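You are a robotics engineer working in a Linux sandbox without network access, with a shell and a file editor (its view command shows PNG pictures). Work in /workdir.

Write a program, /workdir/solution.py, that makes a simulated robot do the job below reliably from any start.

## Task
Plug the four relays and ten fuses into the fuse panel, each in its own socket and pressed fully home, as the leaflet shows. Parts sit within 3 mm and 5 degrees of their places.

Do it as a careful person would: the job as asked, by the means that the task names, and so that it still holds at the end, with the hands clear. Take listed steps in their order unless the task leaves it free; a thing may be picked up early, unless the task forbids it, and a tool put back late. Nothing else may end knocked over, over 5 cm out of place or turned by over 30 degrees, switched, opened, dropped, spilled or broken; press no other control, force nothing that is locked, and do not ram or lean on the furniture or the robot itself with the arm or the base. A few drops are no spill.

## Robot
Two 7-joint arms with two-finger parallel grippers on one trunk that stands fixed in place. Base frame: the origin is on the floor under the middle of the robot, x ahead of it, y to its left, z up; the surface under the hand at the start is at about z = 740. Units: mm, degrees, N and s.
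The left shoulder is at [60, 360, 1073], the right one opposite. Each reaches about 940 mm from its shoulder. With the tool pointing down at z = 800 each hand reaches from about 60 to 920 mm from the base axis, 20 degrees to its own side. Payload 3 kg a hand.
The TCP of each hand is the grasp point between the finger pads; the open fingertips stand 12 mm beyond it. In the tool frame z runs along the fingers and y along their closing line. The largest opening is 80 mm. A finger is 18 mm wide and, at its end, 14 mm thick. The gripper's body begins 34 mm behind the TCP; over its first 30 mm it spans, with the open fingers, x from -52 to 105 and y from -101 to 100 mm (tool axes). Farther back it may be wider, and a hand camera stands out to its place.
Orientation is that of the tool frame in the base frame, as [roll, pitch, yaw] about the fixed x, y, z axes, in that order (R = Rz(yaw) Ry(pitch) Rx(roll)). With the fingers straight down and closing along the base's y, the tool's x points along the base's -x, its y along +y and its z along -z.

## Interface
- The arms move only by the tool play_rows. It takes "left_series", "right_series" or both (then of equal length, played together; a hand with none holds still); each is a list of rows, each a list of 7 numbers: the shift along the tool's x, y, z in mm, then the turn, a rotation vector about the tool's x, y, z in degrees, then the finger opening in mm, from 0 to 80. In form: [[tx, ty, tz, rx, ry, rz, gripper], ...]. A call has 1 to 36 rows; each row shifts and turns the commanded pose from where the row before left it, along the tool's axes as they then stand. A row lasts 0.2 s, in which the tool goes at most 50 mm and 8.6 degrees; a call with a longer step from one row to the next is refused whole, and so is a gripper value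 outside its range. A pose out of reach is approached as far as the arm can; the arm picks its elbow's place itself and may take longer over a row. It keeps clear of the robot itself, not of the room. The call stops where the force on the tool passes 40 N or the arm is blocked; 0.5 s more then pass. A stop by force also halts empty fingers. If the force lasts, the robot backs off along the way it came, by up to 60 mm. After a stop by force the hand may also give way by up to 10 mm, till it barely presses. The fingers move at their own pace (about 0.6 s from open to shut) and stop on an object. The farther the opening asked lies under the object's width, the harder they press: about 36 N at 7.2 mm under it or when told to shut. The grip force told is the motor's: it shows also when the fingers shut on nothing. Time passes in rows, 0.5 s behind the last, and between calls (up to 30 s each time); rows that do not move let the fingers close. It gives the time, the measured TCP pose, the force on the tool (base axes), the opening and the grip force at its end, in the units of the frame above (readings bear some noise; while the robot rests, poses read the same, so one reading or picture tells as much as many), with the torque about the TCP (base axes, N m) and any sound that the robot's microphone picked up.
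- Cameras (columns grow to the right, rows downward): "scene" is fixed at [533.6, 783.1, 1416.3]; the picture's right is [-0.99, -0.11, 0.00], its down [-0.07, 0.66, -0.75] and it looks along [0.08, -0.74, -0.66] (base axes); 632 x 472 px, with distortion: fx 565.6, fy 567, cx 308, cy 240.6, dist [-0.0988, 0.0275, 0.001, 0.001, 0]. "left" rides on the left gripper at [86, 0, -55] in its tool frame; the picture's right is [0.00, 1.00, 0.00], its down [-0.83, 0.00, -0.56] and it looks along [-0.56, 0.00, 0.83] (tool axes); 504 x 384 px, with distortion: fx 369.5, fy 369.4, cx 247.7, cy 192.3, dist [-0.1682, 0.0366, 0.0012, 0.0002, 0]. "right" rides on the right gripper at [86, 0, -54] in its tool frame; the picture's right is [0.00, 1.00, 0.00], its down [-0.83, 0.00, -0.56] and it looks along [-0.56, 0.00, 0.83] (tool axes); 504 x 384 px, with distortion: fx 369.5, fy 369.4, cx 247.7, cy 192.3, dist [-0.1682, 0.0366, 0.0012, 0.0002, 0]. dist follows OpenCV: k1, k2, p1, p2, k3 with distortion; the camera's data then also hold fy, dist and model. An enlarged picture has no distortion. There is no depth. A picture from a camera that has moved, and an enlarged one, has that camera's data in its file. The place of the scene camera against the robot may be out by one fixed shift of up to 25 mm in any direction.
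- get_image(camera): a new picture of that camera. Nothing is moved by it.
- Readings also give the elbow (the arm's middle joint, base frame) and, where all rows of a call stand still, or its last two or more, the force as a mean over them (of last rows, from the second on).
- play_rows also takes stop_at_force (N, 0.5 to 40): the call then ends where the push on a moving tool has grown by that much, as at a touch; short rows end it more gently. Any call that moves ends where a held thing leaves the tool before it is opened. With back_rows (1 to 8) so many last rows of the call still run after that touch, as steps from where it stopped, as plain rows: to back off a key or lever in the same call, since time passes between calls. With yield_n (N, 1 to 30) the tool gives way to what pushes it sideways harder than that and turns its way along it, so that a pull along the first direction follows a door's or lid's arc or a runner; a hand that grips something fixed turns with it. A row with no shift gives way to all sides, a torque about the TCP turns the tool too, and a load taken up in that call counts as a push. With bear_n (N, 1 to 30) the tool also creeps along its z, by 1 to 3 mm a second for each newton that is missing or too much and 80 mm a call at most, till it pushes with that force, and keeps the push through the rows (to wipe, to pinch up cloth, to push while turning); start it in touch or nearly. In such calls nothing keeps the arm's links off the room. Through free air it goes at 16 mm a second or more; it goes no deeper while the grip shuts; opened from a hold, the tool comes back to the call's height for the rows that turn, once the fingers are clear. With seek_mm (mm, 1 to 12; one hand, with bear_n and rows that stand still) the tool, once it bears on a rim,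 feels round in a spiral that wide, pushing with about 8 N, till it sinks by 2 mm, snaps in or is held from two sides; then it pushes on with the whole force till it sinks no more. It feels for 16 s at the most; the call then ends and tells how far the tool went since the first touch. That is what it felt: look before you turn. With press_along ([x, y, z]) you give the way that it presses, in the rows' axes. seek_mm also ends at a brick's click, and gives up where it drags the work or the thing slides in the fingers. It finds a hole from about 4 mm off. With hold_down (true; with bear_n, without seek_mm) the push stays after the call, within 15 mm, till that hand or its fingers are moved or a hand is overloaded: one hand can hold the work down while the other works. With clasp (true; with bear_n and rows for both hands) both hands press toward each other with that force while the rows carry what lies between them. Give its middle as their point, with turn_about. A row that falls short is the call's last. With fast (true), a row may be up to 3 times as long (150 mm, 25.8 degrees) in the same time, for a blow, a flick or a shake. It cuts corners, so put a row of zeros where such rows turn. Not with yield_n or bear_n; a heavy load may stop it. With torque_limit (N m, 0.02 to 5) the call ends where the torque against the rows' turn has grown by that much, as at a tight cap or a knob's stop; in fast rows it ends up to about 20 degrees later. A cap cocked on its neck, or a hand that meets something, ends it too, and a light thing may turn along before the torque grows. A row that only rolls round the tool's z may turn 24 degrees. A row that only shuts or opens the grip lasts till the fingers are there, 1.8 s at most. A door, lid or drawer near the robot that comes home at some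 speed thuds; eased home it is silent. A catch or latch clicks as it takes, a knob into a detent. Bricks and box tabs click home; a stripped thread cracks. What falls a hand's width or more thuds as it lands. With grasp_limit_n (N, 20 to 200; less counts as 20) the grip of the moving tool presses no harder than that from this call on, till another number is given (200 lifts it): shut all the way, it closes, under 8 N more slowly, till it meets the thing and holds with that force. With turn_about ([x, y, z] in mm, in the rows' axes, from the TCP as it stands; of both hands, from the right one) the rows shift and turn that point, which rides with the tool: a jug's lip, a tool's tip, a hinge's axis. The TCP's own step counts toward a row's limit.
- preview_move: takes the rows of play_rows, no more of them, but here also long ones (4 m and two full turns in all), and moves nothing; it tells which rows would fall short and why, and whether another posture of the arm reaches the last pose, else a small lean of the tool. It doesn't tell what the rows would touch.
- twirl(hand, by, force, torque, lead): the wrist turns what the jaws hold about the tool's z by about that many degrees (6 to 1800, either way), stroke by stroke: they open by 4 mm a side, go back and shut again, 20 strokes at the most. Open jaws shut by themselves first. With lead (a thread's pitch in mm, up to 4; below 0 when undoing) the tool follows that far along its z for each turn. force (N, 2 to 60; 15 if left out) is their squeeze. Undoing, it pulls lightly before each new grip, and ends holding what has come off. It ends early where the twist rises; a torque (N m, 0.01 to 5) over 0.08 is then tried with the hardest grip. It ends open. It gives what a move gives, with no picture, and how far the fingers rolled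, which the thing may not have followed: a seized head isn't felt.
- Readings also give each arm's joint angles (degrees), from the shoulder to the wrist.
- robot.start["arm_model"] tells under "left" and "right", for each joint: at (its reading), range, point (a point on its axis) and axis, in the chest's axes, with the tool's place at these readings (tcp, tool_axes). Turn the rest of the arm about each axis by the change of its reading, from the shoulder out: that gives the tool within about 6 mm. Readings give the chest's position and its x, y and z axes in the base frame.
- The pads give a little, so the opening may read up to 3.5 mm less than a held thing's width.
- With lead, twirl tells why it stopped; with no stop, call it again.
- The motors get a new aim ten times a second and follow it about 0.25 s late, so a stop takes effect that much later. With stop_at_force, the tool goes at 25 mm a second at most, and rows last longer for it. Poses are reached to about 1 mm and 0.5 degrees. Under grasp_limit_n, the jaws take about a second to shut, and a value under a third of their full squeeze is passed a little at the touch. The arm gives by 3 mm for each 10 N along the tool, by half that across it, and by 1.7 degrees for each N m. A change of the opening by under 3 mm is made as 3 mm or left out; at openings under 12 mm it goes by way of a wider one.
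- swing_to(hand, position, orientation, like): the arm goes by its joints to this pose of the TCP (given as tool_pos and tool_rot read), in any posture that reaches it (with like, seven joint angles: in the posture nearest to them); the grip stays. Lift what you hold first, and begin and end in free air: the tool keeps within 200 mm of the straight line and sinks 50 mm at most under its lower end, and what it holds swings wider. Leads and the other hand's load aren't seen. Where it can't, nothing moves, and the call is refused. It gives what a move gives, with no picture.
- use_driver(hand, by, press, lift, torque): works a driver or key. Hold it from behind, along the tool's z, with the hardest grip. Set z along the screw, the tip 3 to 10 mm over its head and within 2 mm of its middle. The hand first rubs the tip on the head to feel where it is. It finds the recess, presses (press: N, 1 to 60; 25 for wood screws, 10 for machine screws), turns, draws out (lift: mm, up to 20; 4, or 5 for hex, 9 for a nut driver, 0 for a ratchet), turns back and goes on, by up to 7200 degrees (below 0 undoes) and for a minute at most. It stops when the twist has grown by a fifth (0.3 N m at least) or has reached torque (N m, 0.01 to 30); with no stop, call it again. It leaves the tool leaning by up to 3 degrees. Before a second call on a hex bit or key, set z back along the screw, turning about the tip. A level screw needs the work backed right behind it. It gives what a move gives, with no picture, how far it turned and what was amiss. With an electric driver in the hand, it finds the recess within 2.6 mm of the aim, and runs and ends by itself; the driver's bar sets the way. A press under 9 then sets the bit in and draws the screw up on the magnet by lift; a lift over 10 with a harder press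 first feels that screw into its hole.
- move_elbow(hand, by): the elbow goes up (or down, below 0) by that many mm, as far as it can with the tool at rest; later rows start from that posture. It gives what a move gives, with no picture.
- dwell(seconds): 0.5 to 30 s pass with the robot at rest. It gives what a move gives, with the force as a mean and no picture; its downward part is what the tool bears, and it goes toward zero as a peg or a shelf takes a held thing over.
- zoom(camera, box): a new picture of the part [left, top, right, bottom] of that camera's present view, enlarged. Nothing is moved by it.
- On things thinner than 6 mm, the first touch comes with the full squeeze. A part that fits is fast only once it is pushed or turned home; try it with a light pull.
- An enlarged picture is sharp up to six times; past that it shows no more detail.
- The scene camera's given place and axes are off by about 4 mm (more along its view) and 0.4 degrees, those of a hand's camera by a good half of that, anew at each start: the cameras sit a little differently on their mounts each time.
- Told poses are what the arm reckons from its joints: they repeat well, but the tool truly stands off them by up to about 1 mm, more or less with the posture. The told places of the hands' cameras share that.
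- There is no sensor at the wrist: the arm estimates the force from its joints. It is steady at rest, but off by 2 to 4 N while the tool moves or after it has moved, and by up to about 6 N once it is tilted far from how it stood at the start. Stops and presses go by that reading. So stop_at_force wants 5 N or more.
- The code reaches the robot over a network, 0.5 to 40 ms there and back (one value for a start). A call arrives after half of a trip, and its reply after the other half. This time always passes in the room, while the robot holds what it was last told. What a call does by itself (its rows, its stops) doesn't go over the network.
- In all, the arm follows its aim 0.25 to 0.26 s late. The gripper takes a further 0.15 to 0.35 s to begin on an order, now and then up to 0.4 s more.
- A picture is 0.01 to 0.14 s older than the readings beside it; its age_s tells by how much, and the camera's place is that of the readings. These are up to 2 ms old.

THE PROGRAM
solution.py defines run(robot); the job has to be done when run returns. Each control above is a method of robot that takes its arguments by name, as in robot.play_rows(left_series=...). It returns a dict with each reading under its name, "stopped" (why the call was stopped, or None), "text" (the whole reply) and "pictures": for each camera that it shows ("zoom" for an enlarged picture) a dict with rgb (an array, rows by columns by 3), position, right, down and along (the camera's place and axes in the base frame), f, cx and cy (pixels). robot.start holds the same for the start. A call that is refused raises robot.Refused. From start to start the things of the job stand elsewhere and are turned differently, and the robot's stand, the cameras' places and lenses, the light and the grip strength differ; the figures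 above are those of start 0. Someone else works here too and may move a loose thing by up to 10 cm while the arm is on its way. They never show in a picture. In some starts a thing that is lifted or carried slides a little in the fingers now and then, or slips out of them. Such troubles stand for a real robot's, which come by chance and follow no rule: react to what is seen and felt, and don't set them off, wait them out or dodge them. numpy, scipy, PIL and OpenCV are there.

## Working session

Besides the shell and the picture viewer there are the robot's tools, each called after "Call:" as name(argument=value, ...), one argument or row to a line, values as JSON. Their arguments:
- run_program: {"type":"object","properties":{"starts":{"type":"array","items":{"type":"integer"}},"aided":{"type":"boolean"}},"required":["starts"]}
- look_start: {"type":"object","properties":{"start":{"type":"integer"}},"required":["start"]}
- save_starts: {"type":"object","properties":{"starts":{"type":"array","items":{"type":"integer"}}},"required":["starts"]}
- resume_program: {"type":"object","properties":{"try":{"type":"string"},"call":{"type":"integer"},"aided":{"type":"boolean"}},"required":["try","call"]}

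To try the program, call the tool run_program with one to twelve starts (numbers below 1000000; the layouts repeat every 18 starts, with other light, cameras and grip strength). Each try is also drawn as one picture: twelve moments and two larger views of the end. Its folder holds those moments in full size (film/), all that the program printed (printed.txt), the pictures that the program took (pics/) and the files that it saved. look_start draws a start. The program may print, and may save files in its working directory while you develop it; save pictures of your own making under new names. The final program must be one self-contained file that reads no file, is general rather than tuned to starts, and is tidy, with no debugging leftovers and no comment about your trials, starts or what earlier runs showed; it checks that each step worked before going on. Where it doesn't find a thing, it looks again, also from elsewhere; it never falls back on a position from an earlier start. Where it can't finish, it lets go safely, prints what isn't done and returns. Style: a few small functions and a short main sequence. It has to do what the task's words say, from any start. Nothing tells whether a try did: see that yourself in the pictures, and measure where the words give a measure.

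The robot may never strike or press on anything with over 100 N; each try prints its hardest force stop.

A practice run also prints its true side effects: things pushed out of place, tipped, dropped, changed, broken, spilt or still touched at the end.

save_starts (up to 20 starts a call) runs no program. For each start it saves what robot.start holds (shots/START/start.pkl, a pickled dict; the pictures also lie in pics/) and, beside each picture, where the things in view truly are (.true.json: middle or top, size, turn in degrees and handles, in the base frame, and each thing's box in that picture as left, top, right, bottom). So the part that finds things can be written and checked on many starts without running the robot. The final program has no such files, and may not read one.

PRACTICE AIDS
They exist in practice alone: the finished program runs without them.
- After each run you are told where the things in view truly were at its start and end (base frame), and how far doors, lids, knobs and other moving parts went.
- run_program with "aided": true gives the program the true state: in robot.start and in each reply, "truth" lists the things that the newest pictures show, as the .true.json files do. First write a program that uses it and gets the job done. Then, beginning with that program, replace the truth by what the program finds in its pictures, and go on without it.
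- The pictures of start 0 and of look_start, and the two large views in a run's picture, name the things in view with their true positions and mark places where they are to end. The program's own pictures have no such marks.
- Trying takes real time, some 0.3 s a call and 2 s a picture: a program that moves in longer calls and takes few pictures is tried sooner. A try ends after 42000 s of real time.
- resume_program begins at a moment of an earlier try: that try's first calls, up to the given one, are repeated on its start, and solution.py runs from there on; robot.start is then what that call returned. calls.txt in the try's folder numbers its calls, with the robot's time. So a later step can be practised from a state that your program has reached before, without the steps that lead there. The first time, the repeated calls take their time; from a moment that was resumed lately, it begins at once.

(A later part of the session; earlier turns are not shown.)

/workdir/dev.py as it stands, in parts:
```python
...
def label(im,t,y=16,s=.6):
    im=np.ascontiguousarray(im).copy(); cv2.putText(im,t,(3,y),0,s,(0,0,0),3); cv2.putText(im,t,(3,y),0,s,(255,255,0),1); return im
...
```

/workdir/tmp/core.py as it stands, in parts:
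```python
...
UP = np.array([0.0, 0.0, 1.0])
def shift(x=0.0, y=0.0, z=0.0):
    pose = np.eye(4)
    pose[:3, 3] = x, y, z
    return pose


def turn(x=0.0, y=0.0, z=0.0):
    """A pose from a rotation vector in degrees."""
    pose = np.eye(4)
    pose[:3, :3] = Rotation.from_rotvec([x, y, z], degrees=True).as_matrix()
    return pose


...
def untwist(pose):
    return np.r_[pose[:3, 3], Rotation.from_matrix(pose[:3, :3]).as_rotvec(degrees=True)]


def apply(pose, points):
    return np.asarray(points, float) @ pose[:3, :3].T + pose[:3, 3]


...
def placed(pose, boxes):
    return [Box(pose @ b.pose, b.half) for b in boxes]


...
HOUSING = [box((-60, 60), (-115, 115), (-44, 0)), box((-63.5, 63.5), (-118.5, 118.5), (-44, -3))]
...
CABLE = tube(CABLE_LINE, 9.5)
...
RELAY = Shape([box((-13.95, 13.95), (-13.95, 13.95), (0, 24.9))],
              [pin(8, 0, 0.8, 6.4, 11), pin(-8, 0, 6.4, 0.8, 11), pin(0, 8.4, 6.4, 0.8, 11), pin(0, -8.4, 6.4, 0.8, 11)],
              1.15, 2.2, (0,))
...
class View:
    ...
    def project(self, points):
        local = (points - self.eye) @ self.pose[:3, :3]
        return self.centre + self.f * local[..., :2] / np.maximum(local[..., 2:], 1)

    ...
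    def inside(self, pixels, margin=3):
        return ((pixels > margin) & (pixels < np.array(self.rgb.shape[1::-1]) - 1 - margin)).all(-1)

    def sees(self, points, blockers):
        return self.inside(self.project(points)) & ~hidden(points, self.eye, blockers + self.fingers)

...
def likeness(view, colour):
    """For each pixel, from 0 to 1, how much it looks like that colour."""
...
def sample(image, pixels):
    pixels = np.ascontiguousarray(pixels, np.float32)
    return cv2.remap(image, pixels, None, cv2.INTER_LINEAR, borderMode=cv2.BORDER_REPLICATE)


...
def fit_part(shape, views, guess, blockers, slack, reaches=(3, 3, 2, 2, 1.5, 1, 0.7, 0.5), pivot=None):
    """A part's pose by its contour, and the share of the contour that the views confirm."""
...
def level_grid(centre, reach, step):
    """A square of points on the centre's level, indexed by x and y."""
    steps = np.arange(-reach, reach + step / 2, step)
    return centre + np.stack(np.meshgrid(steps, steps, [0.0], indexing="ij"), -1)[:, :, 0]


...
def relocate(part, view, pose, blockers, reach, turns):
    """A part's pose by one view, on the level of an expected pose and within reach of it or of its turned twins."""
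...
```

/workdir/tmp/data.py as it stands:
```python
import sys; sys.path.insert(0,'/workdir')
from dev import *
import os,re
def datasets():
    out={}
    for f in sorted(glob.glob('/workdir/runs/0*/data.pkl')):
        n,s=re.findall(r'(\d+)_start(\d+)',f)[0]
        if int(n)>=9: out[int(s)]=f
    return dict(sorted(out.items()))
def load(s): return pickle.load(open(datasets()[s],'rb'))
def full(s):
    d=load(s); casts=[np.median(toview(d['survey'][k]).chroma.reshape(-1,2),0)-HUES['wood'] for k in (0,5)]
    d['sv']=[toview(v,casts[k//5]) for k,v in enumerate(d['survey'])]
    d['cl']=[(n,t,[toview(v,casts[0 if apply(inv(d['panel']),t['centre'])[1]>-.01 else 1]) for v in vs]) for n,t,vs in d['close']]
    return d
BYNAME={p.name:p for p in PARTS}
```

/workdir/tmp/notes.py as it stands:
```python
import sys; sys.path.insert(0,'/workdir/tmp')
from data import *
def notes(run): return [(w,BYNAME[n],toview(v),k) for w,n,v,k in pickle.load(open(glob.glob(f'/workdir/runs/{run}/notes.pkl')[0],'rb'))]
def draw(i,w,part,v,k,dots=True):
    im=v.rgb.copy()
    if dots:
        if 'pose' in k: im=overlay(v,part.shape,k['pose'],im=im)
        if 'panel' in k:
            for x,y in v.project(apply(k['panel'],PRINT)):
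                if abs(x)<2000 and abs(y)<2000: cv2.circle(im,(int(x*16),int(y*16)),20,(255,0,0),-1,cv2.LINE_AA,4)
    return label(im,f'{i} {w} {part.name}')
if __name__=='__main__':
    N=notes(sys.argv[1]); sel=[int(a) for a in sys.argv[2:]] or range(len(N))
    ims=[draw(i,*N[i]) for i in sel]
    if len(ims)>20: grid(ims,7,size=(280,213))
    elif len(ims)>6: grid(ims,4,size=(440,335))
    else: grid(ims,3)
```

View /workdir/tmp/v.png

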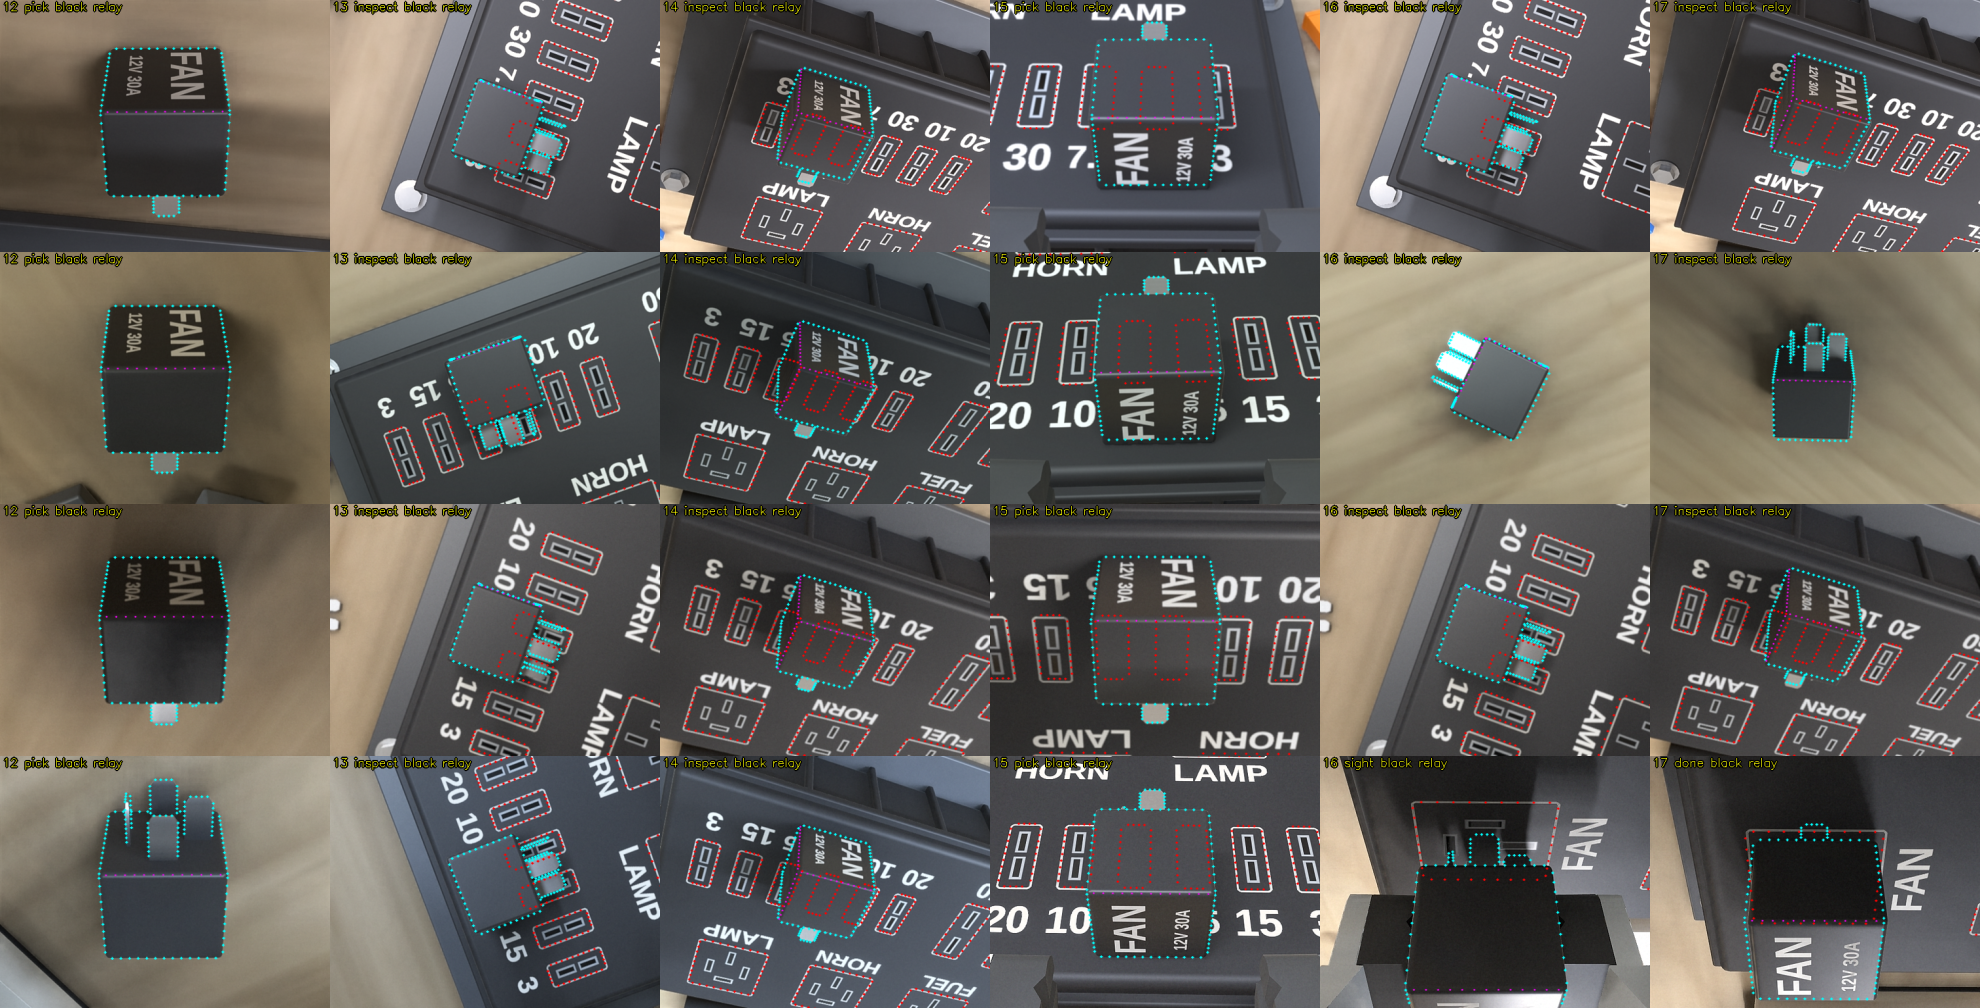

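```bash
cd /workdir; export OMP_NUM_THREADS=1 OPENBLAS_NUM_THREADS=1; cat > tmp/t22.py <<'E'
import sys; sys.path.insert(0,'/workdir/tmp')
from notes import *
for run in ['021_start11','021_start2','021_start13','021_start8','021_start15','021_start17','018_start8','018_start15','018_start11']:
    N=notes(run); seen=set()
    for i,(w,part,v,k) in enumerate(N):
        if part.shape is not RELAY or w not in('inspect','pick'): continue
        m=apply(inv(k['panel']),apply(k['pose'],RELAY.middle))
        if abs(m[0]+42)>5 or m[2]<5 or (part.name,w,round(v.pose[2,2],1)) in seen: continue
        seen.add((part.name,w,round(v.pose[2,2],1)))
        y=np.round(m[1]/14)*14
        pose=k['panel']@shift(-55+RELAY.height,y,13.95)@turn(y=-90)@turn(z=90)
        out=[]
        for roll in (0,90,180,270):
            p,sc=relocate(part,v,pose@turn(z=roll),[],4,np.arange(-4,5,2)[:,None]*UP); out.append(sc)
            if roll==0: p0=p
        p,share=fit_part(RELAY,[v],p0,[],(1,1,.05,.01,.01,2),(1,.7,.5))
        print(run,i,w,part.name,'down %.2f'%v.pose[2,2],np.array(out),untwist(inv(pose)@p),'%.2f'%share)
E
python tmp/t22.py
```

```text
021_start11 13 inspect black relay down -1.00 [1.08 0.47 0.69 0.78] [ 0.89 -0.02 -1.02 -0.    0.1   0.  ] 0.93
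021_start11 14 inspect black relay down -0.77 [0.39 0.25 0.39 0.36] [ 0.39  0.02 -0.83  0.   -1.04 -0.  ] 0.94
021_start11 15 pick black relay down -0.70 [0.52 0.43 0.52 0.55] [ 0.7  -0.02 -1.05  0.   -0.4  -0.  ] 0.84
021_start2 13 inspect black relay down -1.00 [1.27 0.72 0.87 0.96] [-0.88  0.01 -1.15 -0.    0.32  0.  ] 0.88
021_start2 14 inspect black relay down -0.76 [0.49 0.27 0.49 0.47] [-0.93 -0.01 -1.05  0.    0.73  0.  ] 0.76
021_start2 15 pick black relay down -0.69 [0.64 0.5  0.64 0.65] [-1.12 -0.02 -0.73  0.    0.54  0.  ] 0.86
021_start13 13 inspect black relay down -1.00 [1.08 0.59 0.77 0.87] [-0.83  0.01 -0.6   0.   -0.97  0.  ] 0.86
021_start13 14 inspect black relay down -0.77 [0.46 0.23 0.46 0.42] [ 0.46  0.   -1.01  0.   -0.44  0.  ] 0.71
021_start13 15 pick black relay down -0.83 [0.75 0.52 0.75 0.72] [ 0.34 -0.03 -1.12  0.    0.17  0.  ] 0.82
021_start13 18 pick black relay down -0.69 [0.31 0.21 0.31 0.29] [-0.47 -0.02  0.88  0.   -0.01  0.  ] 0.68
021_start8 13 inspect black relay down -1.00 [0.96 0.5  0.59 0.71] [ 0.   -0.01 -0.08  0.   -0.9  -0.  ] 0.95
021_start8 14 inspect black relay down -0.76 [0.46 0.31 0.46 0.44] [-0.09 -0.03  0.18 -0.    0.17  0.  ] 0.86
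021_start8 15 pick black relay down -0.70 [0.72 0.55 0.72 0.67] [ 0.07 -0.02  1.07  0.   -0.26  0.  ] 1.00
021_start15 13 inspect black relay down -1.00 [0.91 0.41 0.47 0.57] [-0.95  0.    0.59  0.    0.03  0.  ] 0.84
021_start15 14 inspect black relay down -0.77 [0.44 0.22 0.44 0.43] [-0.86 -0.01  0.72  0.    0.62  0.  ] 0.78
021_start15 15 pick black relay down -0.70 [0.61 0.39 0.61 0.6 ] [-1.04 -0.02  0.8   0.    0.11  0.  ] 0.90
021_start17 13 inspect black relay down -1.00 [1.12 0.56 0.67 0.78] [ 0.08  0.   -0.82  0.    0.05  0.  ] 0.98
021_start17 14 inspect black relay down -0.77 [0.56 0.37 0.56 0.53] [-0.12 -0.04 -0.21  0.    0.14  0.  ] 0.94
021_start17 15 pick black relay down -0.70 [0.62 0.5  0.62 0.63] [-0.18 -0.02 -0.9   0.   -0.35  0.  ] 0.94
018_start8 29 inspect black relay down -1.00 [1.02 0.48 0.63 0.71] [ 0.1  -0.   -0.25 -0.   -0.75 -0.  ] 0.94
018_start8 31 pick black relay down -0.70 [0.62 0.46 0.62 0.59] [ 0.02 -0.03  1.26  0.   -0.21  0.  ] 0.98
018_start8 35 inspect green relay down -1.00 [1.72 1.15 1.39 1.42] [ 0.03 -0.04 -1.28 -0.   -0.34 -0.  ] 0.98
018_start8 37 pick green relay down -0.70 [1.91 1.66 1.91 1.89] [-0.63  0.02  0.26 -0.   -0.08 -0.  ] 1.00
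018_start8 41 inspect grey relay down -1.00 [1.91 1.27 1.6  1.57] [-0.52 -0.04 -0.6  -0.    0.07 -0.  ] 0.97
018_start8 43 pick grey relay down -0.70 [1.78 1.53 1.78 1.73] [-0.55  0.02  1.03 -0.    0.04 -0.  ] 1.00
018_start8 50 inspect yellow relay down -1.00 [1.26 1.55 1.16 1.35] [ 1.93 -0.01  0.2   0.   -0.6   0.  ] 0.72
018_start8 52 pick yellow relay down -0.70 [1.73 1.86 1.73 1.72] [-1.14 -0.07 -0.94  0.    0.12 -0.  ] 0.85
018_start15 29 inspect black relay down -1.00 [0.95 0.38 0.58 0.56] [-1.25  0.01 -1.08  0.   -0.71 -0.  ] 0.91
018_start15 31 pick black relay down -0.70 [0.71 0.46 0.71 0.69] [-1.16 -0.01 -1.15  0.    0.03  0.  ] 0.87
018_start15 35 inspect green relay down -1.00 [1.67 1.13 1.2  1.44] [ 0.11 -0.03  0.28 -0.   -0.07 -0.  ] 0.96
018_start15 37 pick green relay down -0.70 [1.83 1.58 1.83 1.81] [-0.03 -0.08 -0.05  0.   -0.04  0.  ] 0.99
018_start15 41 inspect grey relay down -1.00 [1.38 0.84 0.98 1.15] [-0.33 -0.02 -0.15 -0.    0.37 -0.  ] 0.94
018_start15 43 pick grey relay down -0.70 [1.77 1.54 1.77 1.76] [-0.45 -0.05 -0.44  0.    0.21  0.  ] 0.98
018_start15 47 inspect yellow relay down -1.00 [1.43 0.94 1.04 1.19] [-0.66 -0.04 -0.73 -0.    0.01 -0.  ] 0.92
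018_start15 49 pick yellow relay down -0.70 [1.93 1.71 1.93 1.93] [-0.58 -0.07 -0.81  0.   -0.04  0.  ] 1.00
018_start11 29 inspect black relay down -1.00 [1.51 0.92 1.08 1.22] [-0.05  0.02 -0.08  0.   -0.53  0.  ] 0.95
018_start11 31 pick black relay down -0.70 [0.58 0.42 0.58 0.57] [ 0.38 -0.    0.06  0.   -0.09 -0.  ] 0.89
018_start11 69 inspect green relay down -1.00 [2.37 1.75 1.99 2.08] [-0.05 -0.04 -0.33 -0.    0.47 -0.  ] 0.98
018_start11 71 pick green relay down -0.81 [2.04 1.62 1.86 1.88] [ 0.29 -0.07 -0.8   0.    0.12 -0.  ] 1.00
018_start11 107 inspect grey relay down -1.00 [1.77 1.26 1.54 1.55] [ 0.15 -0.01 -0.31 -0.    0.3  -0.  ] 0.95
018_start11 109 pick grey relay down -0.81 [1.81 1.43 1.66 1.7 ] [ 0.25 -0.07 -0.63  0.   -0.18 -0.  ] 0.99
018_start11 113 inspect yellow relay down -1.00 [1.55 1.02 1.27 1.28] [ 0.31 -0.03 -0.95 -0.    0.28  0.  ] 0.96
018_start11 115 pick yellow relay down -0.70 [1.95 1.76 1.95 1.97] [ 0.2  -0.08 -1.46  0.   -0.   -0.  ] 1.00
```

```bash
cd /workdir; export OMP_NUM_THREADS=1 OPENBLAS_NUM_THREADS=1; cat > tmp/t23.py <<'E'
import sys; sys.path.insert(0,'/workdir/tmp')
from data import *
from t11 import T
from multiprocessing import Pool
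def overview(views, grid, colours, blockers):
    total, count = np.zeros((len(colours), *grid.shape[:2])), np.zeros(grid.shape[:2])
    for view in views:
        pixels = view.project(grid)
        seen = view.inside(pixels)
        seen[seen] = view.sees(grid[seen], blockers)
        total += seen * np.array([sample(likeness(view, colour), pixels) for colour in colours])
        count += seen
    return total / np.maximum(count, 1), count
def job(s):
    d=full(s); panel=d['panel']
    grid=level_grid(apply(panel,[0,0,-50]),580,2)[110:-110]
    m,c=overview(d['sv'],grid,['white','wood','black'],placed(panel,HOUSING+CABLE))
    im=(np.stack([m[0],m[1]*.6,np.maximum(m[2],c==0)],-1)*255).astype(np.uint8)[::-1,::-1]
    return label(im,str(s))
if __name__=='__main__':
    grid(Pool(2).map(job,range(18)),4,size=(465,289))
E
time python tmp/t23.py
```

```text
real	0m24.529s
user	0m42.994s
sys	0m1.883s
```

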